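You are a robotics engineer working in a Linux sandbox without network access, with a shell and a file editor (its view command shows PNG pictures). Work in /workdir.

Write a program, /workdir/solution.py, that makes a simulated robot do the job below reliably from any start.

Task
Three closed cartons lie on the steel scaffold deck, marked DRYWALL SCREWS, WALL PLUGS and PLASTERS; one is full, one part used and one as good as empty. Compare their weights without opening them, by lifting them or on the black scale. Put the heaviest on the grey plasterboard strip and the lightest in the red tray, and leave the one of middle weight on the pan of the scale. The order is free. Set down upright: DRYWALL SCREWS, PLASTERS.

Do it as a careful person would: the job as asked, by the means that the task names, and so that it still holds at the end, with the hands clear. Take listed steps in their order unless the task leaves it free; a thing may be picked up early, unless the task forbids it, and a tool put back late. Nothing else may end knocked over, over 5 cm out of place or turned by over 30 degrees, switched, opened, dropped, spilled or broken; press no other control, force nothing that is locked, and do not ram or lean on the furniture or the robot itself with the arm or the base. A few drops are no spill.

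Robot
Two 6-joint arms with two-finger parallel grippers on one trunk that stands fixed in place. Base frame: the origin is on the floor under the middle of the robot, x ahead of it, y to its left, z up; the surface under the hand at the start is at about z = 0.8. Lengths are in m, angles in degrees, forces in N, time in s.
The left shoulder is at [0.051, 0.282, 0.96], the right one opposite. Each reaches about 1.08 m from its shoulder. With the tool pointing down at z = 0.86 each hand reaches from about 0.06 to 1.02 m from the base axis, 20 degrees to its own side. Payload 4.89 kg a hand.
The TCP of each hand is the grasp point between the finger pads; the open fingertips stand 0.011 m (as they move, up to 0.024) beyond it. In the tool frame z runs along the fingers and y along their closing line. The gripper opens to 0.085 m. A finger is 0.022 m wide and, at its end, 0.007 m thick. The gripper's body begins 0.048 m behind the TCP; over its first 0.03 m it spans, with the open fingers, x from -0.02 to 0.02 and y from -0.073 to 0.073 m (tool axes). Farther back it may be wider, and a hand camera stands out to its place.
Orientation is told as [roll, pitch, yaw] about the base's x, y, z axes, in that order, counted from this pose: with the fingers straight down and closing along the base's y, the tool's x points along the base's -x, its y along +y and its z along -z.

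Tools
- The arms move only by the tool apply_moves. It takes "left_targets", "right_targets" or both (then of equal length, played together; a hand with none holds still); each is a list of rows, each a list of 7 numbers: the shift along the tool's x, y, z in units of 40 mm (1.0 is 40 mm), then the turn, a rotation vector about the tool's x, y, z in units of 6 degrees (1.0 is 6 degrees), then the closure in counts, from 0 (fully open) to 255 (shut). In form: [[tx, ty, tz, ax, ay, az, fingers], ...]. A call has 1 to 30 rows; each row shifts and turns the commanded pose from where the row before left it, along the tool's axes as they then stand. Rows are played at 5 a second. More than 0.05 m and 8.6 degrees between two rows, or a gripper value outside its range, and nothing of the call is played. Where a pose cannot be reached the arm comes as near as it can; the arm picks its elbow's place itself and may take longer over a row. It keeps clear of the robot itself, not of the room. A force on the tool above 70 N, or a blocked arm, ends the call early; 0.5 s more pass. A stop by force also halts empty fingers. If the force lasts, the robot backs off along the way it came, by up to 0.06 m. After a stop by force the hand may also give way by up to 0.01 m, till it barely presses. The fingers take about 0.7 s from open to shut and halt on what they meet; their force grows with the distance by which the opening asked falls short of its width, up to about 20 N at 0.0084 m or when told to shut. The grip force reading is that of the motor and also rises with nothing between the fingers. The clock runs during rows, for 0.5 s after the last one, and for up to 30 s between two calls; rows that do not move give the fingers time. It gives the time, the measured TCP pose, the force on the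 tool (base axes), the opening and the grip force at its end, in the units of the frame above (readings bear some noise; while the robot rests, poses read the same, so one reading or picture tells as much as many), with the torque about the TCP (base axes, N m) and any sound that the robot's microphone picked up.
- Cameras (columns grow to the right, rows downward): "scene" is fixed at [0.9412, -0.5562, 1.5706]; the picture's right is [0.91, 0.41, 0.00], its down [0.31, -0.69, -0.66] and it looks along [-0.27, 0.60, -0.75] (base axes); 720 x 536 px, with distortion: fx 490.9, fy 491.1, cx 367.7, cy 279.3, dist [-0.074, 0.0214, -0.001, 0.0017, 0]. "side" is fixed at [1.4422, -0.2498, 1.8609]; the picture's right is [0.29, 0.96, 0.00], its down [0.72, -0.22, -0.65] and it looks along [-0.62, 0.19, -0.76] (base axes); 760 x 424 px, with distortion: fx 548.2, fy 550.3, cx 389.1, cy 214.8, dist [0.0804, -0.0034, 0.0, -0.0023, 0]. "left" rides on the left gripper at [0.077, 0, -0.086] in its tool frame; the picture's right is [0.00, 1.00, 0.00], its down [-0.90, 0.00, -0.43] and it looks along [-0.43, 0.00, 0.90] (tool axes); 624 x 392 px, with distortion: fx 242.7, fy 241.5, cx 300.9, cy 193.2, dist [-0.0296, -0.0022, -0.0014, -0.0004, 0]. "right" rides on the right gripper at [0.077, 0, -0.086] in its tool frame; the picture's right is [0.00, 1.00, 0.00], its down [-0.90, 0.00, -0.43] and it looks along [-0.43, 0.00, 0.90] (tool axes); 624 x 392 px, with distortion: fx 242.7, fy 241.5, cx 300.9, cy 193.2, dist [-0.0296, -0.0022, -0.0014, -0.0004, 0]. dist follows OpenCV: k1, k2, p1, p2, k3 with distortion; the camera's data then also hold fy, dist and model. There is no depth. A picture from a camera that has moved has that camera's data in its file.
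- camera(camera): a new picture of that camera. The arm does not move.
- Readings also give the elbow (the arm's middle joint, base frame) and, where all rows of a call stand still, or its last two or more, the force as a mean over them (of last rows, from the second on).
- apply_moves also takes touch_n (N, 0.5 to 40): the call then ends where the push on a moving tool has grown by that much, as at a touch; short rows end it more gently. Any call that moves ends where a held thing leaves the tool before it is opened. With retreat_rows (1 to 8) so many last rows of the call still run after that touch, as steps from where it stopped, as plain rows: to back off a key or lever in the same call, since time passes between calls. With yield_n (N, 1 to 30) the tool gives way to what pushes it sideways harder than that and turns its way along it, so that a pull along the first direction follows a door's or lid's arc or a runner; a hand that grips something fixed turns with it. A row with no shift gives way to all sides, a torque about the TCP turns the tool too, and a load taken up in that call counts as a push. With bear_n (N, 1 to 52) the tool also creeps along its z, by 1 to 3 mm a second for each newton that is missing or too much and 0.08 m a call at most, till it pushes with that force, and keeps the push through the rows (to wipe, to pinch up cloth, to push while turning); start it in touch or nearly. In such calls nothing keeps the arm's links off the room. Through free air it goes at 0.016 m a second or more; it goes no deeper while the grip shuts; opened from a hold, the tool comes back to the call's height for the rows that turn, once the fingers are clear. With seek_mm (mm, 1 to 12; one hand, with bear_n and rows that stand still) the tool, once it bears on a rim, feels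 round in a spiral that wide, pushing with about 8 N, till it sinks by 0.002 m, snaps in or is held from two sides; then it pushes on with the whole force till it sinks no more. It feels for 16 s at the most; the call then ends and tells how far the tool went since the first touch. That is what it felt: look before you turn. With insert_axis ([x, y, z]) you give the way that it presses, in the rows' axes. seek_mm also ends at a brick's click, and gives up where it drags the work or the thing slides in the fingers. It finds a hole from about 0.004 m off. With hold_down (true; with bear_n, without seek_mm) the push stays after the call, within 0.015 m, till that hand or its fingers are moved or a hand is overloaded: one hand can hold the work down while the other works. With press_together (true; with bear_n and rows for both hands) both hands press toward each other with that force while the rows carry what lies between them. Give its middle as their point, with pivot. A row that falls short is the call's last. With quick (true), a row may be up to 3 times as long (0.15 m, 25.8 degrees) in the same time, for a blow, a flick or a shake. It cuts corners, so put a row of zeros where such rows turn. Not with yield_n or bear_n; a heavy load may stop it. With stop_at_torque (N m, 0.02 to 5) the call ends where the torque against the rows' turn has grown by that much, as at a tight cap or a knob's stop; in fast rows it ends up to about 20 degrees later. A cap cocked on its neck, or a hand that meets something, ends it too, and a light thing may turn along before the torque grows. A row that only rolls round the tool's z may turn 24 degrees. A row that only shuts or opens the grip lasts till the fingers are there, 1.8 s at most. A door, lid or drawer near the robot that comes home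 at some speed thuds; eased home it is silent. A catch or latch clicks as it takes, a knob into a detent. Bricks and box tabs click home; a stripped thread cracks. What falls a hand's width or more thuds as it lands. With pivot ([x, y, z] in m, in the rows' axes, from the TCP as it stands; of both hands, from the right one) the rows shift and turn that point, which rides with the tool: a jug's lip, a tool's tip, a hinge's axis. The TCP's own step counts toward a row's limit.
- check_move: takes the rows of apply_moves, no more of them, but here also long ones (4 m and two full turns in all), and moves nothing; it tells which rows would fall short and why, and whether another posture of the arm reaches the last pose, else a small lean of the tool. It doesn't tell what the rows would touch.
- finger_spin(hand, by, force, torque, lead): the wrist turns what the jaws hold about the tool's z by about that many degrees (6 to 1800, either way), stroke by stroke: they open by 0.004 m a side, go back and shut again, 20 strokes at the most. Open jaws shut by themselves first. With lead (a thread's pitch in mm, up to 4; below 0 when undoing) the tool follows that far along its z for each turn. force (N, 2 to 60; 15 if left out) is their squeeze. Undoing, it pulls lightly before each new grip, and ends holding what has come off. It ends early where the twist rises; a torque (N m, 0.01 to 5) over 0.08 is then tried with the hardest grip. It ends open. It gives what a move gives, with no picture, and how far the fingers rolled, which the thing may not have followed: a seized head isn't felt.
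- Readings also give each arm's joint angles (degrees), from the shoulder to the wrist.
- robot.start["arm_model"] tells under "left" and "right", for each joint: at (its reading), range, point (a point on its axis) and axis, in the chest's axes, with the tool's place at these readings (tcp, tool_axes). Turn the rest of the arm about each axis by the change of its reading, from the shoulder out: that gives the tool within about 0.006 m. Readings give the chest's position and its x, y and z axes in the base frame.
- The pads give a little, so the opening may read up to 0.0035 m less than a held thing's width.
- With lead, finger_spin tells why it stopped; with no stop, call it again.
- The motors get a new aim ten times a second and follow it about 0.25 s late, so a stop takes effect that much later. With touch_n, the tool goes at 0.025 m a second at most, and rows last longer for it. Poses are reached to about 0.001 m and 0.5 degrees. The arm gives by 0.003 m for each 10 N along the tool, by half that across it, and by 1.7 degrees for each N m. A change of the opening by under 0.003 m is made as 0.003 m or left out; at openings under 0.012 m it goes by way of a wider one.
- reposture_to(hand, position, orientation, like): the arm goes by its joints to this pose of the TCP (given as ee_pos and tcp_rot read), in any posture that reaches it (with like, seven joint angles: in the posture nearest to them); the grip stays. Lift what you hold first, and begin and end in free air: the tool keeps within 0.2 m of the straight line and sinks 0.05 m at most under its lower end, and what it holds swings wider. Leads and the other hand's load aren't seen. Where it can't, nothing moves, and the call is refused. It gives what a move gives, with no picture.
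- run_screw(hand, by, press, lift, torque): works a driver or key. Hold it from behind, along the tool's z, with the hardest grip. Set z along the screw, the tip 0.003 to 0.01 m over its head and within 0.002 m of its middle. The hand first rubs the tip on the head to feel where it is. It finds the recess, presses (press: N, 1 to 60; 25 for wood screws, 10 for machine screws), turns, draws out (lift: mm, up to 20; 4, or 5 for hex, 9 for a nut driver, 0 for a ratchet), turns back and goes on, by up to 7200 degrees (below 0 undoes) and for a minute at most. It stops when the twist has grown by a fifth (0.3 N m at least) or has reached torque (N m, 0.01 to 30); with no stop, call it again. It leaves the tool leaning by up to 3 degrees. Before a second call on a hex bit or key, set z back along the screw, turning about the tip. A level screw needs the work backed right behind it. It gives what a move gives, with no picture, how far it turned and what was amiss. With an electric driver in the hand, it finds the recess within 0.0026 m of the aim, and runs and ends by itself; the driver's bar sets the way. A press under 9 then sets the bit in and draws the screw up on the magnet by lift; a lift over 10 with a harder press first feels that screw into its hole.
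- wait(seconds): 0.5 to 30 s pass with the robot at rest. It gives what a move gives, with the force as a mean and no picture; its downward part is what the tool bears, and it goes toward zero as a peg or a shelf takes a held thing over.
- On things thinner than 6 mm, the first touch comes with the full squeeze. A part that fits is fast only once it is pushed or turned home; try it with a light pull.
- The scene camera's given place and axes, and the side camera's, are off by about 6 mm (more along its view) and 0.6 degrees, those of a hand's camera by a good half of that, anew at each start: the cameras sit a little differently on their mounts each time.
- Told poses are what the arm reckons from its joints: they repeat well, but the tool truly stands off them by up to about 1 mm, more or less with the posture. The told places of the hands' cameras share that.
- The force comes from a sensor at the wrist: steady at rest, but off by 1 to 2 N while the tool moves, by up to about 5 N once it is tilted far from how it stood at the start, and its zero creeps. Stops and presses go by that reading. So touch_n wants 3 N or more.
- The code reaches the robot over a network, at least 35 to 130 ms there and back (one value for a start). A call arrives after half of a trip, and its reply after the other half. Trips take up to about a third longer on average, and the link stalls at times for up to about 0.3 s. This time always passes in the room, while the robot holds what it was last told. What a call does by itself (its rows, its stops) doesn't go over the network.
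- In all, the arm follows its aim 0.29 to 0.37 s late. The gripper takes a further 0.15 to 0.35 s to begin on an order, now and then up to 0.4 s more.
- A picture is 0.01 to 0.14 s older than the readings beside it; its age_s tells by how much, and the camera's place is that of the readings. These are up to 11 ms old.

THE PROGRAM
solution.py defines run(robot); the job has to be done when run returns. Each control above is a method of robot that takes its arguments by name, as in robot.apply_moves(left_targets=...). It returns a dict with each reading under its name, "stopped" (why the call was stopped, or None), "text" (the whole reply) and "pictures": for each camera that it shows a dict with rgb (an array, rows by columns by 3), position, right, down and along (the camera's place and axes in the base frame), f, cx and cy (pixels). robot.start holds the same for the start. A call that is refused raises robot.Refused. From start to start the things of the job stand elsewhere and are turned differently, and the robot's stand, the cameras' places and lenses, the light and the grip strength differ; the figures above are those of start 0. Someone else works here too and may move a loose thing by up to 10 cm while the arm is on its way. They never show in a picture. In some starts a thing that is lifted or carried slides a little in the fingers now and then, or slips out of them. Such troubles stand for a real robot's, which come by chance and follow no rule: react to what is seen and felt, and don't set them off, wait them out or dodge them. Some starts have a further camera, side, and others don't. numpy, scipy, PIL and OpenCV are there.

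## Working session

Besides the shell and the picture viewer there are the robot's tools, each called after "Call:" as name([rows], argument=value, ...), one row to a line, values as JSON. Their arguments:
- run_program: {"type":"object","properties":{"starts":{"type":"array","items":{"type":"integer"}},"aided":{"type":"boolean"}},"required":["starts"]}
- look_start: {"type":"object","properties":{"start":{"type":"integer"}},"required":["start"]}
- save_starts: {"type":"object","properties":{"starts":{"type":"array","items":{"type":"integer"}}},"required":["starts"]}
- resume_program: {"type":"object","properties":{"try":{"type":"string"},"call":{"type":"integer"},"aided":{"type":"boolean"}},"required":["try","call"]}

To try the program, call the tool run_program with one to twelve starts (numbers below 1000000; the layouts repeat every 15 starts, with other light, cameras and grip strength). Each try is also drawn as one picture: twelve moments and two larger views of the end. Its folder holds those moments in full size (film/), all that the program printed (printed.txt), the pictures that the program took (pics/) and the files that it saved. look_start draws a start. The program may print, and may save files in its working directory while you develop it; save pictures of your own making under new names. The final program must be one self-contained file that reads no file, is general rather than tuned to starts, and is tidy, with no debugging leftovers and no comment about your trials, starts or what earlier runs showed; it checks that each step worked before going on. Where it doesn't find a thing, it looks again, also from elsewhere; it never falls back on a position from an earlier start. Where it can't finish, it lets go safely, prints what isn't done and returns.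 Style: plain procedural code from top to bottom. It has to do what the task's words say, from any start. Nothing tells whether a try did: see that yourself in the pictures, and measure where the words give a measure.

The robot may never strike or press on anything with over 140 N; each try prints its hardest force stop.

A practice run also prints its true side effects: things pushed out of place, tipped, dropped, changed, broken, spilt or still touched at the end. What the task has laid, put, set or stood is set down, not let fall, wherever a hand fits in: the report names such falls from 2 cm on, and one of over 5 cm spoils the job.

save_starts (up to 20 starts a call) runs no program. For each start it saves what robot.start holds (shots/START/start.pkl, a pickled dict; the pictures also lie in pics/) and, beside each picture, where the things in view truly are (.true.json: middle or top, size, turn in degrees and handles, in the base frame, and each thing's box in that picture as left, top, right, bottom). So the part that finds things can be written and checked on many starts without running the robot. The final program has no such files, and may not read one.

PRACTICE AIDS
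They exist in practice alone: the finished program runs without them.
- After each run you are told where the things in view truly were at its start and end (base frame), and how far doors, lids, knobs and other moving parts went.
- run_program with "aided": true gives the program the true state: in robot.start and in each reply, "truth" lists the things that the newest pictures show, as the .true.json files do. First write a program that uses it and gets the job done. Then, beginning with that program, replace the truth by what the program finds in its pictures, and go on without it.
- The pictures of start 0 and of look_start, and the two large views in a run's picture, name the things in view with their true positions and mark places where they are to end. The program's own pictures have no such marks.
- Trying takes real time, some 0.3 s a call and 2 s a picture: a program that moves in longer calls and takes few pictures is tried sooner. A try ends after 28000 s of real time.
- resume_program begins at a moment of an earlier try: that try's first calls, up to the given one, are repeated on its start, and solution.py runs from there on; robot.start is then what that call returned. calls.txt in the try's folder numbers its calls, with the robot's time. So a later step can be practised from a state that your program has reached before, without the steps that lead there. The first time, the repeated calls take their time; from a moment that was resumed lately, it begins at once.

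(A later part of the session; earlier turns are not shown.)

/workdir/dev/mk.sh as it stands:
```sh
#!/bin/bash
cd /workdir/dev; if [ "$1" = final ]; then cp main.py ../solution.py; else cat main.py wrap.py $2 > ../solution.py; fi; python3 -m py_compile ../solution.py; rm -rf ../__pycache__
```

```bash
cd /workdir/dev; sed -n 420,800p main.py
```

```text
    rays = [s.pose[:3, 3] - s.view.position for s in sightings]
    firmness = [s.evidence * (np.eye(3) - 0.97 * np.outer(ray, ray) / (ray @ ray)) for s, ray in zip(sightings, rays)]
    middle = np.linalg.solve(sum(firmness), sum(firm @ s.pose[:3, 3] for s, firm in zip(sightings, firmness)))
    attitude = Rotation.from_matrix([s.pose[:3, :3] for s in sightings]).mean([s.evidence ** 2 for s in sightings])
    return refine([s.view for s in sightings], name, pose_of(attitude.as_matrix(), middle), range(6), (16, 32))


def find_fallen(things, views, name, least_likeness):
    """The pose of a carton that may lie any way up or lean on something, or None."""
    attitudes = np.concatenate([headings(10) @ turn(axis, angle) for axis, angle in
                                (('x', 0), ('x', 90), ('x', -90), ('x', 180), ('y', 90), ('y', -90))])
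    seen = []
    for view in views:
        for guess in carton_guesses(view, name, WORK_MIDDLE, WORK_RADIUS, attitudes):
            pose = refine([view], name, refine([view], name, guess, (0, 1, 2, 5), (16,)), range(6), (32,))
            evidence = evidence_for(view, name, pose)
            if evidence and -0.04 < gap_under(things, name, pose) < 0.12 and is_vacant(things, name, pose):
                seen.append(SimpleNamespace(pose=pose, evidence=evidence, view=view))
    while seen:
        group = best_supported(seen, 0.04, 40)
        seen = [s for s in seen if not any(s is member for member in group)]
        pose = joint_fit(name, group)
        if sum(evidence_for(view, name, pose, least_likeness) > 5 for view in views) > 1:
            flat, lean = laid_flat(pose)
            gap = gap_under(things, name, flat)
            return pose if lean > 6 or abs(gap) > 0.012 else shifted(flat, (0, 0, -gap))
    return None


def place_scores(views, name, poses, fineness):
    face, total, weights = faces_of(name, fineness)[0], 0, 1
    for view in views:
        likeness, share = correlation(view, face, poses)
        total, weights = total + likeness * share * (share > 0.3), weights + share
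    return total / weights


def find_place(views, name, near, radius):
    """The pose of the strip, scale or tray that suits all views best, and its score."""
    axis = np.arange(-radius, radius, 0.02)
    middles = lattice(axis[np.abs(axis) < 0.34], axis, [DECK + SIZE[name][2] / 2]) + (*near[:2], 0)
    poses = pose_of(turn('z', np.arange(0, 180, 15))[:, None], middles).reshape(-1, 4, 4)
    guesses = []
    for pose in poses[np.argsort(-place_scores(views, name, poses, 6))[:40]]:
        if len(guesses) < 3 and not any(alike(pose, other, 0.05, 40) for other in guesses):
            guesses.append(pose)
    if name == SCALE:
        guesses += [pose @ pose_of(turn('z', 180)) for pose in guesses]
    fitted = np.array([refine(views, name, pose, (0, 1, 5), (8, 16)) for pose in guesses])
    scores = place_scores(views, name, fitted, 16)
    return fitted[scores.argmax()], scores.max()


# ---------------------------------------------------------------- the arms

def tool_pose(position, angles=(0, 0, 0)):
    return pose_of(Rotation.from_euler('xyz', angles, degrees=True).as_matrix() @ TOOL_DOWN, position)


def angles_of(tool):
    """Roll, pitch and yaw."""
    axes = tool[..., :3, :3] @ TOOL_DOWN
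    roll, yaw = np.arctan2(axes[..., 2, 1], axes[..., 2, 2]), np.arctan2(axes[..., 1, 0], axes[..., 0, 0])
    return np.degrees(np.stack([roll, -np.arcsin(np.clip(axes[..., 2, 0], -1, 1)), yaw], -1))


def tool_of(readings, hand):
    return tool_pose(readings[hand + '_ee_pos'], readings[hand + '_tcp_rot'])


def at_height(tool, height):
    return shifted(tool, np.multiply.outer(height - tool[..., 2, 3], (0, 0, 1)))


def wrist_joints(hand, tool):
    """The arm's joints from the hand up to the forearm, measured from the shoulder's axis."""
    wrist = tool[..., :3, 3] - 0.242 * tool[..., :3, 2] - SHOULDER * (1, SIDE[hand], 1)
    swing = SIDE[hand] * np.arcsin(np.minimum(0.133 / np.hypot(wrist[..., 0], wrist[..., 1]), 1))
    heading = np.arctan2(wrist[..., 1], wrist[..., 0]) + swing
    across = np.stack([-np.sin(heading), np.cos(heading), 0 * heading], -1)
    ahead = np.cross(tool[..., :3, 2], across)
    bend = wrist - 0.1 * ahead / np.linalg.norm(ahead, axis=-1, keepdims=True)
    return wrist, bend, bend + SIDE[hand] * 0.133 * across


def within_reach(hand, tool):
    stretch = np.linalg.norm(wrist_joints(hand, tool)[2], axis=-1)
    return (stretch < ARM_LENGTH) & (np.abs(angles_of(tool)[..., 2]) < 120) & (tool[..., 2, 2] < -0.62)


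def path_between(hand, start, end, shares):
    """Poses along the straight way, drawn in toward the shoulder where the arm is too short for it."""
    first, last = (np.r_[tool[:3, 3], angles_of(tool)] for tool in (start, end))
    path = first + np.outer(shares, last - first)
    path = tool_pose(path[:, :3], path[:, 3:])
    for _ in range(3):
        forearm = wrist_joints(hand, path)[2]
        excess = np.maximum(np.linalg.norm(forearm, axis=1, keepdims=True) - ARM_LENGTH - 0.002, 0)
        path = shifted(path, -excess * forearm * (1, 1, 0) / ARM_LENGTH)
    return path


def hide_arm(view, readings, hand):
    tool = tool_of(readings, hand)
    joints = [placed(tool, np.array([(0, 0, -0.04)]))[0],
              *(np.array(wrist_joints(hand, tool)) + SHOULDER * (1, SIDE[hand], 1)), readings[hand + '_elbow']]
    for ends in zip(joints, joints[1:]):
        hide(view, np.vstack([end + lattice(*[(-0.055, 0.055)] * 3) for end in ends]))


@lru_cache(None)
def gripper_shape(opening):
    """Points on the fingers, and on the rest of the hand with its camera, in the tool's frame."""
    tip = finger_length(max(opening - 0.016, 0))
    profile = ((0, 0), (0.008, 0), (0.014, 0.012), (0.014, 0.03), (0.014, 0.045), (0.032, 0.052))
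    fingers = [(x, s * (opening / 2 + out), tip - up)
               for x in np.linspace(-0.012, 0.012, 5) for s in (-1, 1) for out, up in profile]
    body = np.vstack([lattice((-0.02, 0.02), np.linspace(-0.07, 0.07, 7), (-0.048,)),
                      lattice(np.linspace(-0.012, 0.012, 5), (-0.02, 0.02), (-0.043,)),
                      lattice((0.05, 0.075, 0.1), np.linspace(-0.045, 0.045, 4), (-0.07,)),
                      lattice((-0.045, 0.045), (-0.045, 0, 0.045), (-0.1, -0.15, -0.2))])
    return np.array(fingers), body


@lru_cache(None)
def carton_shape(name):
    """Points all over a carton's surface."""
    points = lattice(*(np.linspace(-0.5, 0.5, int(length / 0.017) + 2) for length in SIZE[name]))
    return points[np.abs(points).max(1) == 0.5] * SIZE[name]


def closure(opening):
    return int(np.clip(round(255 * (1 - opening / FULL_OPENING)), 0, 255))


def move(S, hand, target, step=0.04, touch=None):
    """Moves to a pose, at most `step` a row and easing in and out. True if the hand got there."""
    start, shares = tool_of(S.now, hand), np.linspace(0, 1, 60)
    path = path_between(hand, start, target, shares)
    lengths = np.maximum(np.linalg.norm(np.diff(path[:, :3, 3], axis=0), axis=1) / step,
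                         np.abs(np.diff(angles_of(path), axis=0)).sum(1) / 7.5)
    progress = np.r_[0, np.cumsum(lengths + 1e-9)]
    middles = np.arange(int(progress[-1]) + 3) + 0.5
    pace = np.minimum(np.minimum(middles, middles[::-1]) / 2, 1)
    shares = np.interp(progress[-1] * np.cumsum(pace) / pace.sum(), progress, shares)
    path = np.concatenate([start[None], path_between(hand, start, target, np.r_[shares, 1])])
    steps = np.linalg.inv(path[:-1]) @ path[1:]
    turns = Rotation.from_matrix(steps[:, :3, :3]).as_rotvec(degrees=True)
    rows = [[*row, closure(S.opening[hand])] for row in np.c_[steps[:, :3, 3] / 0.04, turns / 6].tolist()]
    guard = {'touch_n': touch} if touch else {}
    for first in range(0, len(rows), 30):
        S.now = S.robot.apply_moves(**{hand + '_targets': rows[first:first + 30]}, **guard)
        if S.now['stopped']:
            return False
    return bool(alike(tool_of(S.now, hand), path[-1], 0.012, 5))


def move_up(S, hand, by, step=0.04, touch=None):
    return move(S, hand, shifted(tool_of(S.now, hand), (0, 0, by)), step, touch)


def set_jaws(S, hand, opening):
    S.opening[hand] = opening
    S.now = S.robot.apply_moves(**{hand + '_targets': [[0] * 6 + [closure(opening)]]})


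def holding(S, hand):
    return S.now[hand + '_grasp_force'] > 2.5 and S.now[hand + '_width'] > S.opening[hand] + 0.0007


def load_on(S, hand):
    S.now = S.robot.wait(seconds=0.8)
    return -S.now[hand + '_mean force'][2]


def room_around(S, name, points):
    """For each row of points, its least distance from all things but the named one."""
    rooms = [distance_to(other, pose, points).min(-1) for other, pose in S.things.items() if other != name]
    return np.min(rooms + [np.ones(points.shape[:-2])], 0)


def depth_in_span(S, points):
    """How far points lie inside the bare part of the deck, between the middles of the things first seen on it."""
    return np.array([cv2.pointPolygonTest(S.span, (x, y), True) for x, y, _ in points])


def clear_height(S, hand, start, target, job):
    """The least height of the TCP at which the hand, and the job's carton even if it slides, clear all on the way."""
    path = at_height(path_between(hand, start, target, np.linspace(0, 1, 30)), 0)
    swept = placed(path, np.vstack(gripper_shape(job.width if job else FULL_OPENING)))
    ground, margin = DECK + CLUTTER_HEIGHT, 0.03
    if job:
        cartons, margin = path @ np.linalg.inv(job.grasp), 0.012
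        swept = np.hstack([swept, placed(cartons, carton_shape(job.name)) - (0, 0, SLIDE_ALLOWANCE)])
        if depth_in_span(S, cartons[:, :3, 3]).min() > -0.05:
            ground = DECK
    heights = ground - swept[..., 2]
    for other, pose in S.things.items():
        if not (job and job.name == other):
            over = distance_to(other, pose, swept * (1, 1, 0) + (0, 0, pose[2, 3])) < margin
            heights[over] = np.maximum(heights[over], pose[2, 3] + half_height(other, pose) - swept[over, 2])
    return heights.max() + margin


def lowest_route(S, job, start, target):
    """The way, straight or round one corner, on which the job's carton is carried lowest, as (cost, stops)."""
    def cost(stops):
        return sum((np.linalg.norm(b[:2, 3] - a[:2, 3]) + 0.1) * (clear_height(S, job.hand, a, b, job) - target[2, 3])
                   for a, b in zip([start, *stops], stops))
    aside = np.cross(target[:3, 3] - start[:3, 3], (0, 0, 1))
    routes = [[target]]
    for pose, by in product(path_between(job.hand, start, target, (0.2, 0.45, 0.7)), np.linspace(-0.12, 0.12, 7)):
        corner = at_height(shifted(pose, by * aside / (np.linalg.norm(aside) + 1e-9)), target[2, 3])
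        if np.linalg.norm(aside) > 0.1 and depth_in_span(S, [corner[:3, 3]])[0] > 0.02:
            routes.append([corner, target])
    return min(((cost(stops), stops) for stops in routes), key=lambda route: route[0])


def travel(S, hand, target):
    """Rises clear of everything on the way and goes to the target, or to above it. True if the hand got there."""
    for stop in lowest_route(S, S.held, tool_of(S.now, hand), target)[1] if S.held else [target]:
        start = tool_of(S.now, hand)
        height = clear_height(S, hand, start, stop, S.held)
        if start[2, 3] < height - 0.005 and not move(S, hand, at_height(start, height), 0.025):
            return False
        if not move(S, hand, at_height(stop, max(height, stop[2, 3])), 0.025 if S.held else 0.045):
            return False
    return True


def go_to_station(S, hand, station):
    x, y, z, yaw = station
    target = tool_pose((x, SIDE[hand] * y, z), (0, 0, SIDE[hand] * yaw))
    if not (alike(tool_of(S.now, hand), target, 0.01, 5) or travel(S, hand, target)):
        raise RuntimeError(f'the {hand} arm was stopped on its way')


# ---------------------------------------------------------------- looking

def take_pictures(S, cameras):
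    return [(camera, S.robot.camera(camera=camera)['pictures'][camera], S.now) for camera in cameras]


def views_of(S, pictures):
    """Views with the cameras' places corrected, and with the robot and its load left out."""
    views = []
    for camera, picture, readings in pictures:
        view = make_view(picture)
        view.camera = camera
        if camera in SIDE:
            view.position += tool_of(readings, camera)[:3, :3] @ S.mounts[camera]
            hide_gripper(view, tool_of(readings, camera), readings[camera + '_width'])
        else:
            view.position += S.mounts.get(camera, 0)
            view.trust = 0.3
            for hand in SIDE:
                hide_arm(view, readings, hand)
        if S.held:
            carton = tool_of(readings, S.held.hand) @ np.linalg.inv(S.held.grasp)
            hide(view, placed(carton, 1.15 * carton_shape(S.held.name)))
        views.append(view)
    return views


def find_upright(S, views, name, near, radius, known):
    """The sightings of an upright carton near a point, the most trusted first."""
    seen = [sighting(S.things, view, name, guess) for view in views
            for guess in [known, *carton_guesses(view, name, near, radius, headings(10))] if guess is not None]
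    return best_supported(s for s in seen if s and is_vacant(S.things, name, s.pose))


def update_cartons(S, views, least_likeness):
    """Finds all cartons anew. The first time, they also show how far the fixed cameras are off their told places."""
    S.unsettled |= {name for name in CARTONS if name in S.things and not stands_upright(S.things, name)}
    earlier = {name: S.things.pop(name) for name in CARTONS if name in S.things}
    offsets = {}
    for name in CARTONS:  # from large to small, as a small carton's model also matches part of a larger print
        known = earlier.get(name)
        seen = [] if name in S.unsettled else find_upright(S, views, name, WORK_MIDDLE, WORK_RADIUS, known)
        pose = seen[0].pose if len(seen) > 1 else find_fallen(S.things, views, name, least_likeness)
        for other in seen[1:]:
            offsets.setdefault(other.view.camera, []).append(pose[:3, 3] - other.pose[:3, 3])
        if pose is None and known is not None and any(evidence_for(view, name, known, 0.75) > 4 for view in views):
            pose = known
        if pose is not None:
            S.things[name] = pose
            for view in views:
                hide_bands(view, name, pose)
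    S.mounts.update({camera: np.mean(found, 0) for camera, found in offsets.items() if camera not in S.mounts})


def new_places(S, views, names, least_score, least_gain=0.05, least_shift=0.015):
    """The poses of those of the places that were not known yet or have clearly been moved."""
    for view, name in product(views, CARTONS):
        if name in S.things and not (S.held and S.held.name == name):
            hide(view, placed(S.things[name], 1.1 * corners(name)))
    found = {}
    for name in names:
        known = S.things.get(name)
        if known is None:
            pose, score = find_place(views, name, WORK_MIDDLE, WORK_RADIUS)
            is_new = score > least_score
        else:
            pose, score = find_place(views, name, known[:3, 3], 0.13)
            is_new = (score > max(place_scores(views, name, known[None], 16)[0] + least_gain, least_score)
                      and not alike(pose @ pose_of(headings(180)), known, least_shift, 600 * least_shift).any())
        if is_new:
            found[name] = pose
    return found


def survey(S):
    """Looks over the deck with all cameras, and from further places while something is missing."""
    pictures = []
    for stations in SURVEYS:
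        for station, hand in product(stations, sorted(SIDE, key=lambda h: h != S.last_hand)):
            S.opening[hand] = FULL_OPENING
            go_to_station(S, hand, station)
            pictures += take_pictures(S, [hand])
        pictures += take_pictures(S, S.fixed_cameras)
        for hand in set(SIDE) - set(S.mounts):
            own = [(hand, S.robot.start['pictures'][hand], S.robot.start)] + [p for p in pictures if p[0] == hand]
            S.mounts[hand] = mount_error([(make_view(picture), tool_of(readings, hand)) for _, picture, readings in own
                                          if readings[hand + '_width'] > FULL_OPENING - 0.001])
        update_cartons(S, views_of(S, pictures), 0.735 if stations is SURVEYS[-1] else 0.78)
        S.things.update(new_places(S, views_of(S, pictures), PLACES, CLEAR_MATCH))
        if len(S.things) == len(SIZE):
            break


def look_closely(S, hand, name):
    """Measures a carton and its neighbours with the hand's camera. False if an upright carton is not there."""
    view = views_of(S, take_pictures(S, [hand]))[0]
    for other in CARTONS:
        known = S.things.get(other)
        if other == name and stands_upright(S.things, name):
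            seen = find_upright(S, [view], name, known[:3, 3], 0.16, known)
            if not seen:
                return False
            S.things[name] = seen[0].pose
        elif known is not None:
            seen = sighting(S.things, view, other, known, known[2, 3])
            if seen and seen.evidence > 15 and alike(seen.pose, known, 0.02, 10):
                S.things[other] = seen.pose
    return True


# ---------------------------------------------------------------- planning

def gripper_room(S, name, tools, opening):
    points = placed(tools, np.vstack(gripper_shape(opening)))
    return np.minimum(room_around(S, name, points), points[..., 2].min(-1) - DECK + 0.003)


def crowding(room):
    """The cost of leaving the gripper only this much room."""
    return np.where(room < -0.002, np.inf, 250 * np.maximum(0.008 - room, 0) + AWKWARD_COST * (room < LEAST_ROOM))


def usable(name, hand, cartons, grasps):
    """Whether the hand can hold the carton so, both where it rests and lifted clear."""
    tools = cartons @ grasps
    lift = np.maximum(DECK + CLUTTER_HEIGHT + 0.025 + half_height(name, cartons) - cartons[..., 2, 3], 0.03)
    return within_reach(hand, tools) & within_reach(hand, at_height(tools, tools[..., 2, 3] + lift))


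def grasp_options(S, name):
    """Every way to take the carton where it is, cheapest first. A grasp is the tool's pose in the carton's frame."""
    carton, size, options = S.things[name], SIZE[name], []
    faces = np.vstack([np.eye(3), -np.eye(3)])
    steepest, least_rise = (45, -0.2) if is_tipped(carton) else (30, 0.7)
    lean, along, overlap = lattice(range(-steepest, steepest + 1, 15), np.arange(-2, 3) * 0.008, OVERLAPS).T
    for up, closing in product(faces[faces @ carton[2, :3] >= least_rise], faces):
        width, height = np.abs([closing, up]) @ size
        if closing @ up or width > FULL_OPENING - 0.004:
            continue
        ahead = np.cross(closing, up)
        opening = min(width + 0.014, FULL_OPENING)
        grasps = pose_of(np.column_stack([ahead, closing, up]) @ turn('y', lean) @ TOOL_DOWN,
                         np.outer(along, ahead) + np.outer(height / 2 - overlap + finger_length(width), up))
        tools = carton @ grasps
```

```bash
cd /workdir/dev; sed -n 800,1101p main.py
```

```text
        tools = carton @ grasps
        rooms = gripper_room(S, name, tools, opening)
        costs = (np.abs(lean) / 15 + 50 * np.abs(along) + 50 * (OVERLAPS[0] - overlap) + crowding(rooms)
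                 + AWKWARD_COST * (opening - width < 0.008) + np.abs(angles_of(tools)[:, 2]) / 400)
        if is_tipped(carton):  # held far from its middle, it would swing in the fingers when turned
            costs += 300 * np.maximum(np.linalg.norm(grasps[:, :3, 3], axis=1) - 0.03, 0)
        for failed in S.failed_grasps:
            offsets = tools[:, :3, 3] - failed[:3, 3]
            costs += 2 * alike(tools, failed, 0.006, 10)
            costs += 3 * (np.linalg.norm(offsets[:, :2], axis=1) < 0.04) * (offsets[:, 2] < -0.003)
        costs[distance_to(name, np.eye(4), placed(grasps, gripper_shape(opening)[1])).min(1) < 0.008] = np.inf
        for hand in SIDE:
            for k in np.flatnonzero(np.isfinite(costs) & usable(name, hand, carton, grasps)):
                options.append(SimpleNamespace(name=name, hand=hand, grasp=grasps[k], width=width, opening=opening,
                                               room=rooms[k], cost=costs[k] + 0.2 * (hand != S.last_hand)))
    return sorted(options, key=lambda option: option.cost)


def free_goals(S, name, poses, costs):
    """Those resting poses that keep clear of the other things, with their costs."""
    points = placed(poses, carton_shape(name))
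    floors = points[..., 2].min(1, keepdims=True)
    points[..., 2] = np.maximum(points[..., 2], floors + 0.012)
    keep = room_around(S, name, points) > 0.006
    return poses[keep], costs[keep]


def middle_of(S, place):
    return at_height(S.things[place] @ pose_of(position=(0, PAN_OFFSET * (place == SCALE), 0)), floor_of(place))


def goals_on(S, name, place):
    """Upright poses on a place, squared with it and near its middle."""
    yaws, along = lattice((0, 180) if place == STRIP else (0, 90, 180, 270),
                          np.linspace(-0.8, 0.8, 9) * TOLERANCE[place][0]).T
    poses = middle_of(S, place) @ pose_of(turn('z', yaws), np.outer(along, (1, 0, 0)) + SIZE[name] * (0, 0, 0.5))
    return free_goals(S, name, poses, 60 * np.abs(along))


def goals_on_deck(S, name, attitudes):
    """Poses on the bare deck, within the span of the things first seen on it and in reach of both arms."""
    spots = lattice(*(np.arange(low, high, 0.02) for low, high in zip(S.span.min(0), S.span.max(0))), [DECK + 0.14])
    inside = depth_in_span(S, spots)
    keep = np.all([inside > -0.02] + [within_reach(hand, tool_pose(spots)) for hand in SIDE], 0)
    turned = np.concatenate([headings(30) @ attitude for attitude in attitudes])
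    poses = pose_of(turned[:, None], spots[keep]).reshape(-1, 4, 4)
    poses = at_height(poses, DECK + half_height(name, poses))
    poses, costs = free_goals(S, name, poses, np.tile(20 * np.maximum(0.07 - inside[keep], 0), len(turned)))
    costs += 10 * np.maximum(poses[:, 0, 2], 0)  # with its top facing away, a carton is hard to stand up
    cartons = [distance_to(other, pose, placed(poses, carton_shape(name))).min(1)
               for other, pose in S.things.items() if other != name and other in CARTONS]
    return poses, costs + 100 * np.maximum(0.06 - np.min(cartons + [np.ones(len(poses))], 0), 0)


def best_goal(S, option, start, goals):
    """The cheapest of the goals to which this grasp can bring the carton, as (cost, pose)."""
    poses, costs = goals
    keep = usable(option.name, option.hand, poses, option.grasp) if len(poses) else []
    if not np.any(keep):
        return np.inf, None
    poses, tools = poses[keep], poses[keep] @ option.grasp
    costs = (costs[keep] + np.abs(angles_of(tools) - angles_of(start @ option.grasp)).sum(1) / 300
             + np.linalg.norm(poses[:, :3, 3] - start[:3, 3], axis=1))
    few = np.argsort(costs)[:40]
    costs = costs[few] + crowding(gripper_room(S, option.name, tools[few], option.opening))
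    return costs.min(), poses[few[costs.argmin()]] if np.isfinite(costs.min()) else None


def plan(S, name, goals, place=None):
    """The cheapest grasp and goal for moving a carton, or None. Having to carry it high costs extra."""
    best, start = None, S.things[name]
    for option in grasp_options(S, name):
        if best and option.cost >= best.cost:
            break
        cost, goal = best_goal(S, option, start, goals)
        if option.cost + cost < (best.cost if best else np.inf):
            best = SimpleNamespace(**{**vars(option), 'cost': option.cost + cost, 'goal': goal, 'place': place,
                                      'is_detour': False})
    if best:
        best.cost += 50 * lowest_route(S, best, start @ best.grasp, best.goal @ best.grasp)[0]
    return best


def stands_in(S, name, place):
    if name not in S.things or place not in S.things or name in S.unsettled:
        return False
    local = np.linalg.inv(middle_of(S, place)) @ S.things[name]
    offset = local[:3, 3] - SIZE[name] * (0, 0, 0.5)
    return local[2, 2] > 0.99 and np.all(np.abs(offset) < (*TOLERANCE[place], 0.01))


def destinations(S):
    return dict(zip(sorted(S.weights, key=S.weights.get, reverse=True), PLACES)) if len(S.weights) == 3 else {}


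def detours(S, name, extra_cost):
    """Moves to a free spot on the deck. A tipped carton is turned upright there, or on end as a first step."""
    pose, jobs = S.things[name], []
    stages = [[np.eye(3)]]
    if is_tipped(pose):
        stages += [[turn('y', 90), turn('y', -90)], [laid_flat(pose)[0][:3, :3]]]
    for stage, attitudes in enumerate(stages if S.detours[name] < MOST_DETOURS else []):
        job = plan(S, name, goals_on_deck(S, name, attitudes))
        if job:
            job.cost += DETOUR_COST * (1 + S.detours[name]) + 7 * stage + extra_cost
            job.is_detour = True
            jobs.append(job)
    return jobs


def next_job(S):
    """What to move next: weigh, else deliver, else bring a carton into better reach or out of the way."""
    known = [name for name in CARTONS if name in S.things]
    if len(S.weights) < 3:
        pending = [name for name in known if name not in S.weights]
        jobs = [plan(S, name, (S.things[name][None], np.zeros(1))) for name in pending
                if stands_upright(S.things, name)]
    else:
        wanted = {name: place for name, place in destinations(S).items() if name in known and place in S.things}
        pending = [name for name, place in wanted.items() if not stands_in(S, name, place)]
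        jobs = [plan(S, name, goals_on(S, name, wanted[name]), wanted[name]) for name in pending]
    if all(job.cost > DETOUR_COST for job in jobs if job):
        for name in known:
            shape = placed(S.things[name], carton_shape(name))
            if any(distance_to(other, S.things[other], shape).min() < 0.05 for other in pending):
                jobs += detours(S, name, 3 * (name not in pending))
    return min(filter(None, jobs), key=lambda job: job.cost, default=None)


# ---------------------------------------------------------------- handling a carton

def backed_off(tool, by):
    """The pose that much higher along the faces that the fingers close on."""
    way = (0, 0, 1) - tool[2, 1] * tool[:3, 1]
    return shifted(tool, by * way / way[2])


def approach(S, job):
    """Brings the open fingers just over the carton and measures it twice. True if the planned grasp still suits."""
    hand, name = job.hand, job.name
    go_to_station(S, 'left' if hand == 'right' else 'right', PARKED)
    S.opening[hand], S.last_hand = FULL_OPENING, hand
    for close in (False, True):
        expected = S.things[name]
        tool = expected @ job.grasp
        if close:
            S.opening[hand] = job.opening
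            top = expected[2, 3] + half_height(name, expected)
            arrived = move(S, hand, backed_off(tool, top + 0.032 - tool[2, 3]), 0.02, touch=6)
        else:
            arrived = travel(S, hand, shifted(tool, (0, 0, 0.07)))
        if not (arrived and look_closely(S, hand, name)):
            survey(S)
            return False
        if not alike(S.things[name], expected, *((0.005, 4) if close else (0.012, 8))):
            return False
    return gripper_room(S, name, S.things[name] @ job.grasp, job.opening) > min(job.room, LEAST_ROOM) - 0.0015


def take_hold(S, job):
    """Closes the fingers gently on the carton. True if they have it."""
    hand = job.hand
    tool = S.things[job.name] @ job.grasp
    move(S, hand, backed_off(tool, tool_of(S.now, hand)[2, 3] - tool[2, 3]), 0.01)
    move(S, hand, tool, 0.003, touch=5)
    if not alike(tool_of(S.now, hand), tool, 0.005, 3):
        S.failed_grasps += [tool, tool_of(S.now, hand)]
        return False
    job.empty_load = load_on(S, hand)
    for steps in (1, 2, 3):  # a dented carton is narrower
        set_jaws(S, hand, job.width - steps * GENTLE_SQUEEZE)
        if holding(S, hand):
            break
    if not holding(S, hand) or S.now[hand + '_width'] > job.width + 0.005:
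        S.failed_grasps.append(tool)
        return False
    S.held = job
    return True


def lift_and_weigh(S, job):
    """Lifts the carton, gripping no harder than its weight needs. True if it hangs freely, so the weight is good."""
    hand = job.hand
    move_up(S, hand, 0.005, 0.005)
    first_feel = load_on(S, hand) - job.empty_load
    expected = S.weights.get(job.name, first_feel)
    if expected > 2.5:
        force, squeeze = S.now[hand + '_grasp_force'], S.now[hand + '_width'] - S.opening[hand]
        further = np.clip(0.001 + squeeze * (min(5 * expected, FIRM_GRIP) / max(force, 1) - 1), 0.003, 0.009)
        set_jaws(S, hand, S.opening[hand] - further)
    # The short move down shows that nothing bears the carton, and leaves the sensor lagging as in the empty reading.
    hangs = move_up(S, hand, 0.028, 0.01) and move_up(S, hand, -0.007, 0.004, touch=3.5)
    weight = load_on(S, hand) - job.empty_load
    if not (hangs and holding(S, hand) and weight > first_feel / 2 - 1.5):
        return False
    S.weights[job.name] = weight
    return True


def lower(S, hand, target):
    """Lowers the held carton until it rests. True if it is still held then, with the tool near the target's height."""
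    def height():
        return tool_of(S.now, hand)[2, 3] - target[2, 3]
    if holding(S, hand) and height() > 0.017:
        move(S, hand, shifted(target, (0, 0, 0.015)), 0.005, touch=3.5)
    before = np.inf
    while holding(S, hand) and 0.006 < height() < before - 0.003:  # a slide in the fingers also feels like a touch
        before = height()
        move(S, hand, shifted(target, (0, 0, -0.03)), 0.002, touch=3.5)
    return holding(S, hand) and -0.01 < height() < SLIDE_ALLOWANCE + 0.008


def let_go(S, hand, opening):
    set_jaws(S, hand, opening)
    S.held = None
    tool = tool_of(S.now, hand)
    move(S, hand, backed_off(tool, 0.065), 0.02)


def carry(S, job):
    """Brings the held carton over its goal, and follows the place if that has been moved. True if it is there."""
    hand, origin, cameras = job.hand, S.things[job.name], [*S.fixed_cameras, job.hand]
    for checked in range(3):
        if job.goal is None or not (travel(S, hand, job.goal @ job.grasp) and holding(S, hand)):
            return False
        if checked == 2 or job.place is None:
            return True
        if not new_places(S, views_of(S, take_pictures(S, cameras)), [job.place], FAINT_MATCH, 0.1, 0.035):
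            return True
        if not travel(S, hand, origin @ job.grasp):  # out of the cameras' way, to measure the place
            return False
        S.things.update(new_places(S, views_of(S, take_pictures(S, cameras)), [job.place], FAINT_MATCH))
        job.goal = best_goal(S, job, origin, goals_on(S, job.name, job.place))[1]


def set_down(S, job):
    """Carries the carton to its goal and rests it there. True if it rests at about the right height."""
    return carry(S, job) and lower(S, job.hand, job.goal @ job.grasp)


def put_back(S, job):
    """Rests the held carton where it was. True if it rests at about the right height."""
    hand, target = job.hand, S.things[job.name] @ job.grasp
    if holding(S, hand) and not alike(at_height(tool_of(S.now, hand), target[2, 3]), target, 0.005, 3):
        high = tool_of(S.now, hand)[2, 3] + 0.05  # the carton may hang lower than it should
        if not (move_up(S, hand, 0.05, 0.02) and travel(S, hand, at_height(target, high))):
            target = at_height(tool_of(S.now, hand), DECK + 0.04)
    return lower(S, hand, target)


def do_job(S, job):
    """Takes and weighs a carton, brings it to its goal or else puts it back, and checks that it stands there."""
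    name, rests = job.name, False
    if not approach(S, job):
        return
    if take_hold(S, job):
        weighed = lift_and_weigh(S, job)
        if weighed and (job.is_detour or job.place and job.place == destinations(S)[name]) and set_down(S, job):
            S.things[name], rests = job.goal, True
            S.unsettled.discard(name)
            S.detours[name] += job.is_detour
        else:
            rests = put_back(S, job) and name not in S.unsettled
        if not rests:
            S.unsettled.add(name)
    let_go(S, job.hand, job.opening)
    if not (rests and stands_upright(S.things, name) and look_closely(S, job.hand, name)):
        survey(S)


def run(robot):
    S = SimpleNamespace(robot=robot, now=robot.start, things={}, weights={}, mounts={}, held=None, last_hand='right',
                        unsettled=set(), failed_grasps=[], detours=dict.fromkeys(CARTONS, 0),
                        opening=dict.fromkeys(SIDE, FULL_OPENING),
                        fixed_cameras=[camera for camera in robot.start['pictures'] if camera not in SIDE])
    try:
        survey(S)
        middles = [pose[:2, 3] for pose in S.things.values()] or [WORK_MIDDLE[:2]]
        S.span = cv2.convexHull(np.float32(middles))[:, 0]
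        for _ in range(MOST_JOBS):
            job = next_job(S)
            if job is None:
                survey(S)
                job = next_job(S)
            if job is None:
                break
            do_job(S, job)
    except (robot.Refused, RuntimeError) as trouble:
        print('Stopped early:', trouble)
        if S.held:
            lower(S, S.held.hand, at_height(tool_of(S.now, S.held.hand), DECK + 0.04))
            let_go(S, S.held.hand, S.held.opening)

    for name in [*CARTONS, *PLACES]:
        place = destinations(S).get(name)
        if name not in S.things:
            print(f'Not done: {name} was not found')
        elif name in CARTONS and place is None:
            print(f'Not done: {name} is not sorted, as not all cartons were weighed')
        elif name in CARTONS:
            outcome = 'Done' if stands_in(S, name, place) else 'Not done'
            print(f'{outcome}: {name} ({max(S.weights[name], 0):.1f} N) to the {place}')
```

```bash
cd /workdir/dev; cp main.py main_v9.py; ./mk.sh final; cat tr.sh; ./tr.sh ../runs/021_start144 ../runs/021_start115 | cut -c1-220 | head -150
```

```text
#!/bin/bash
# short digest of runs
for d in "$@"; do echo "== $d"; grep -E "!!|weighs|NEXT|False|stopped in|Not|Stopped|MISSING|MOVED|\['" $d/trace.txt | grep -v "UPDATE_PLACES False" | grep -v "move<lower" | grep -v "NEXT_JOB None" | sed 's/ grasp .*room/ room/; s/DRYWALL //; s/NEXT_JOB //; s/plasterboard //' | cut -c1-200; done
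== ../runs/021_start144
SCREWS right -> None goal [ 0.567 -0.026  0.84 ] tool [ 0. -0. 17.] cost 0.34 room 0.0345 0.1s
   !! moved SCREWS [0.566, -0.026, 0.84] -164.0 -> [0.618, -0.002, 0.84] -163.0 0 apply_moves
   !! moved SCREWS [0.618, -0.002, 0.84] -163.0 -> [0.623, 0.0, 0.84] -163.0 0 camera
APPROACH False 0.3s
SCREWS right -> None goal [ 0.621 -0.     0.84 ] tool [ 0. -0. 17.] cost 0.34 room 0.0345 0.1s
   !! moved SCREWS [0.623, 0.0, 0.84] -163.0 -> [0.65, 0.013, 0.84] -162.0 0 apply_moves
APPROACH False 0.4s
SCREWS right -> None goal [0.649 0.013 0.84 ] tool [ 0. -0. 18.] cost 0.34 room 0.0345 0.1s
LIFT_AND_WEIGH DRYWAL weighs 11.5 0.0s
WALL PLUGS right -> None goal [ 0.656 -0.185  0.83 ] tool [ 0. -0. 80.] cost 0.50 room 0.0145 0.1s
LIFT_AND_WEIGH WALL P weighs 4.7 0.0s
PLASTERS left -> None goal [0.787 0.2   0.83 ] tool [  0.  -0. -31.] cost 0.57 room 0.0158 0.0s
LIFT_AND_WEIGH PLASTE weighs 0.2 0.0s
SCREWS left -> strip goal [ 0.821 -0.022  0.856] tool [ 0. -0. 60.] cost 1.17 room 0.0345 0.5s
LIFT_AND_WEIGH DRYWAL weighs 11.1 0.0s
  89 172.7 l move<travel<carry [0.6498, 0.0126, 0.9258] [0.0, -0.1, 17.7] F [0.6, 0.2, -0.9] w 0.0643 0.1 held [-1. -4. 76.] tilt 0 stopped in row 5 (left hand): the held thing left the tool; the comm
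SET_DOWN False 0.2s
LOWER False 0.0757 0.0s
PUT_BACK False 0.0s
SCREWS left -> strip goal [ 0.821 -0.022  0.856] tool [ 0. -0. 60.] cost 1.17 room 0.0345 0.5s
  114 234.4 l move<move_up<lift_and_weigh [0.6503, 0.0095, 0.887] [-0.1, 0.0, 18.0] F [-0.7, 1.0, -6.8] w 0.0732 38.7 held [-1. -1. 37.] tilt 0 stopped in row 2 (left hand): the force on the tool chan
LIFT_AND_WEIGH False 0.0s
SCREWS left -> strip goal [ 0.821 -0.022  0.856] tool [ 0. -0. 60.] cost 1.17 room 0.0345 0.5s
LIFT_AND_WEIGH DRYWAL weighs 11.2 0.0s
  144 299.9 l move<travel<carry [0.6521, 0.0095, 0.9251] [-0.2, 0.1, 17.5] F [0.8, 0.0, -0.6] w 0.0643 0.1 held [ 1. -2. 75.] tilt 0 stopped in row 5 (left hand): the held thing left the tool; the com
SET_DOWN False 0.2s
LOWER False 0.0750 0.0s
PUT_BACK False 0.0s
SCREWS left -> strip goal [ 0.821 -0.022  0.856] tool [ 0. -0. 60.] cost 1.16 room 0.0345 0.5s
  169 358.1 l move<move_up<lift_and_weigh [0.6524, 0.0069, 0.88] [-0.5, -0.2, 17.7] F [0.0, -0.4, -9.7] w 0.0732 35.7 held [ 1. -0. 30.] tilt 0 stopped in row 5 (left hand): the force on the tool chan
LIFT_AND_WEIGH False 0.0s
SCREWS left -> strip goal [ 0.821 -0.022  0.856] tool [ 0. -0. 60.] cost 1.16 room 0.0345 0.5s
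LIFT_AND_WEIGH DRYWAL weighs 10.9 0.0s
WALL PLUGS left -> scale goal [0.619 0.288 0.848] tool [ 0. -0. 90.] cost 2.39 room 0.0145 0.3s
LIFT_AND_WEIGH WALL P weighs 4.8 0.0s
PLASTERS left -> None goal [0.727 0.11  0.83 ] tool [  0.  -0. -30.] cost 10.98 room 0.0158 0.4s
LIFT_AND_WEIGH PLASTE weighs 0.7 0.0s
PLASTERS right -> red tray goal [ 0.832 -0.29   0.835] tool [ 0. -0.  0.] cost 3.51 room 0.0158 0.1s
LIFT_AND_WEIGH PLASTE weighs 0.3 0.0s
== ../runs/021_start115
SCREWS right -> None goal [ 0.525 -0.067  0.84 ] tool [ 0. -0. -5.] cost 0.31 room 0.0082 0.1s
LIFT_AND_WEIGH DRYWAL weighs 11.1 0.0s
PLASTERS right -> None goal [0.648 0.019 0.83 ] tool [ 0. -0. 75.] cost 0.48 room 0.0158 0.1s
LIFT_AND_WEIGH PLASTE weighs 0.5 0.0s
WALL PLUGS right -> None goal [ 0.533 -0.187  0.83 ] tool [  0.  -0. -83.] cost 0.50 room 0.0145 0.0s
LIFT_AND_WEIGH WALL P weighs 5.3 0.0s
SCREWS right -> strip goal [ 0.822 -0.073  0.856] tool [ 0. -0. 60.] cost 2.55 room 0.0087 0.5s
LIFT_AND_WEIGH DRYWAL weighs 11.1 0.0s
PLASTERS right -> red tray goal [ 0.83  -0.342  0.835] tool [ 0. -0. 91.] cost 3.19 room 0.0158 0.3s
LIFT_AND_WEIGH PLASTE weighs 0.6 0.0s
WALL PLUGS right -> scale goal [0.621 0.238 0.848] tool [  0.  -0. -90.] cost 2.24 room 0.0145 0.1s
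LIFT_AND_WEIGH WALL P weighs 5.1 0.0s
NEW_PLACES MOVED {'scale': array([0.673, 0.314])} 0.2s
NEW_PLACES MOVED {'scale': array([0.617, 0.267])} 0.2s
```

```bash
cd /workdir/runs/021_start115; ls; grep -n "NEW_PLACES\|!!" trace.txt | cut -c1-200; tail -45 trace.txt | cut -c1-200; cat printed.txt | tail -20
```

```text
calls.txt
film
film.png
log.pkl
pics
printed.txt
solution.py
trace.txt
145:NEW_PLACES MOVED {'scale': array([0.673, 0.314])} 0.2s
147:NEW_PLACES MOVED {'scale': array([0.617, 0.267])} 0.2s
  115 228.4 r move<lower [0.8317, -0.3416, 0.8392] [0.0, 0.1, 90.7] F [-0.1, -0.2, 0.7] w 0.0396 6.0 held [-2. -0. -0.] tilt 0 stopped in row 12 (right hand): the force on the tool changed by as mu 
LOWER True -0.0013 0.0s
  116 229.9 r set_jaws<let_go<do_job [0.8317, -0.3416, 0.8392] [0.0, 0.1, 90.7] F [-0.1, -0.1, 0.1] w 0.054 0.1 held [-2. -0. -0.] tilt 0  
  117 232.1 r move<let_go<do_job [0.8313, -0.3415, 0.9039] [0.0, 0.1, 90.7] F [-0.4, -0.5, -0.2] w 0.054 0.0   
LOOK_CLOSELY True PLASTE [-0.5 -3.1  1. ] y-0.2 t0/0 | DRYWAL [-0.1 -1.3  0. ] y1.4 t0/1 | WALL P [0.7 0.6 0. ] y-0.1 t0/0 0.3s
NEXT_JOB WALL PLUGS right -> scale goal [0.621 0.238 0.848] tool [  0.  -0. -90.] cost 2.24 grasp [0. 0. 0.] room 0.0145 0.1s
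  119 234.2 r move<travel<approach [0.8315, -0.3416, 0.9237] [0.0, 0.1, 90.7] F [-0.4, -0.2, -0.5] w 0.0853 0.0   
  120 240.4 r move<travel<approach [0.5345, -0.188, 0.9238] [0.2, 0.2, -82.8] F [0.0, 0.0, -0.3] w 0.0853 0.0   
LOOK_CLOSELY True WALL P [1.7 0.1 0. ] y-0.2 t0/0 | DRYWAL [-0.1 -1.3  0. ] y1.4 t0/1 | PLASTE [-0.5 -3.1  1. ] y-0.2 t0/0 0.3s
  122 243.3 r move<approach [0.5365, -0.1865, 0.892] [-0.2, -0.1, -83.2] F [-0.4, -0.3, -0.1] w 0.0853 0.1   
LOOK_CLOSELY True WALL P [1.8 0.3 0. ] y-0.2 t0/0 | DRYWAL [-0.1 -1.3  0. ] y1.4 t0/1 | PLASTE [-0.5 -3.1  1. ] y-0.2 t0/0 0.3s
  124 245.3 r move<take_hold [0.5371, -0.1874, 0.892] [0.2, 0.2, -83.2] F [-0.3, -0.4, -0.2] w 0.0853 0.0   
  125 250.9 r move<take_hold [0.5372, -0.1871, 0.8309] [-0.3, -0.1, -83.2] F [-0.5, -0.5, -0.1] w 0.0853 0.1   
  126 252.3 r load_on<take_hold [0.5372, -0.1871, 0.831] [-0.3, -0.1, -83.2] F [-0.1, -0.4, 0.1] w 0.0853 0.0   
  127 253.8 r set_jaws<take_hold [0.5368, -0.1871, 0.831] [-0.3, -0.1, -83.2] F [-2.1, -0.2, 0.2] w 0.0743 5.4   
  128 255.6 r move<move_up<lift_and_weigh [0.5375, -0.1866, 0.8343] [-0.3, -0.1, -83.2] F [-0.6, -0.2, -5.4] w 0.0743 5.3 held [ 1. -0.  1.] tilt 0  
  129 257.0 r load_on<lift_and_weigh [0.5374, -0.1866, 0.8343] [-0.3, -0.1, -83.2] F [-0.6, -0.3, -5.5] w 0.0743 5.3 held [ 1. -0.  1.] tilt 0  
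  130 258.2 r set_jaws<lift_and_weigh [0.5375, -0.1866, 0.8348] [-0.3, -0.1, -83.2] F [-0.6, -0.2, -5.5] w 0.0736 21.4 held [ 1. -0.  2.] tilt 0  
  131 260.2 r move<move_up<lift_and_weigh [0.5374, -0.1871, 0.8642] [-0.3, -0.1, -83.2] F [-0.2, -0.1, -5.6] w 0.0736 21.0 held [ 0. -0.  1.] tilt 0  
  132 262.1 r move<move_up<lift_and_weigh [0.5376, -0.187, 0.857] [-0.3, -0.1, -83.2] F [-0.5, -0.2, -5.2] w 0.0736 21.0 held [ 0. -1.  1.] tilt 0  
  133 263.5 r load_on<lift_and_weigh [0.5376, -0.1871, 0.8571] [-0.3, -0.1, -83.2] F [-0.5, -0.1, -5.3] w 0.0736 21.3 held [ 0. -1.  1.] tilt 0  
LIFT_AND_WEIGH WALL P weighs 5.1 0.0s
  134 265.6 r move<travel<carry [0.5367, -0.1866, 0.9069] [-0.3, -0.1, -83.2] F [-0.4, -0.2, -5.3] w 0.0736 21.2 held [1. 0. 2.] tilt 0  
  135 270.6 r move<travel<carry [0.6206, 0.2383, 0.9084] [0.2, -0.1, -89.6] F [-0.3, -1.2, -5.3] w 0.0736 22.0 held [1. 0. 1.] tilt 1  
NEW_PLACES MOVED {'scale': array([0.673, 0.314])} 0.2s
  138 276.3 r move<travel<carry [0.5356, -0.1869, 0.9047] [0.1, 0.3, -83.4] F [-0.2, 0.1, -4.9] w 0.0736 21.0 held [ 1. -0.  2.] tilt 1  
NEW_PLACES MOVED {'scale': array([0.617, 0.267])} 0.2s
  141 282.1 r move<travel<carry [0.6346, 0.2646, 0.9065] [-0.1, -0.3, -85.0] F [-0.2, -0.5, -5.2] w 0.0736 21.6 held [ 0. -1.  1.] tilt 0  
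  144 285.9 r move<lower [0.6358, 0.264, 0.864] [0.3, 0.0, -85.0] F [-0.6, -0.1, -4.8] w 0.0736 21.7 held [-0.  0.  2.] tilt 1  
  145 288.7 r move<lower [0.6353, 0.2635, 0.8496] [0.2, 0.0, -85.0] F [-0.5, -0.3, -4.1] w 0.0736 21.4 held [ 1. -0.  1.] tilt 0 stopped in row 11 (right hand): the force on the tool changed by as mu 
LOWER True 0.0015 0.0s
  146 290.2 r set_jaws<let_go<do_job [0.6353, 0.2636, 0.8498] [0.2, 0.0, -85.0] F [-0.2, 0.1, -0.2] w 0.0853 0.0 held [ 0. -0.  2.] tilt 0  
  147 292.4 r move<let_go<do_job [0.6356, 0.264, 0.9152] [0.2, 0.0, -85.0] F [-0.3, -0.5, -0.3] w 0.0853 0.0   
LOOK_CLOSELY True WALL P [2.2 0.4 0. ] y-0.3 t0/0 | DRYWAL [-0.1 -1.3  0. ] y1.4 t0/1 | PLASTE [-0.5 -3.1  1. ] y-0.2 t0/0 0.3s
NEXT_JOB None 0.0s
  149 294.6 r move<travel<go_to_station [0.6345, 0.262, 0.9439] [0.2, 0.0, -85.0] F [-0.4, 0.1, -0.9] w 0.0853 0.3   
  150 298.4 r move<travel<go_to_station [0.7787, -0.2211, 1.1183] [0.3, 0.2, -0.4] F [-0.8, 0.1, -0.6] w 0.0853 0.0   
  152 301.6 l move<travel<go_to_station [0.7798, 0.2196, 1.1196] [0.0, 0.1, -0.1] F [-0.5, 0.2, 0.9] w 0.0853 0.1   
  154 304.1 r move<travel<go_to_station [0.5598, -0.2198, 1.15] [-0.1, -0.2, 0.1] F [-0.2, -0.3, -0.5] w 0.0853 0.2   
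  156 306.7 l move<travel<go_to_station [0.5605, 0.2204, 1.1502] [0.0, 0.0, 0.0] F [-0.1, 0.2, 0.7] w 0.0853 0.1   
SURVEY DRYWAL [-0.6  0.7  0. ] y1.0 t0/1 | WALL P [-0.4 -1.8  0. ] y-0.3 t0/0 | PLASTE [-0.8 -1.2  1. ] y-0.4 t0/0 | plaste [-0.6 -0.7 -2. ] y1.9 t0/1 | scale [-2.9 47.2  0. ] y-85.2 t0/0 | red tr [ 0
NEXT_JOB None 0.0s
Done: DRYWALL SCREWS (11.1 N) to the plasterboard strip
Done: WALL PLUGS (5.1 N) to the scale
Done: PLASTERS (0.6 N) to the red tray
```

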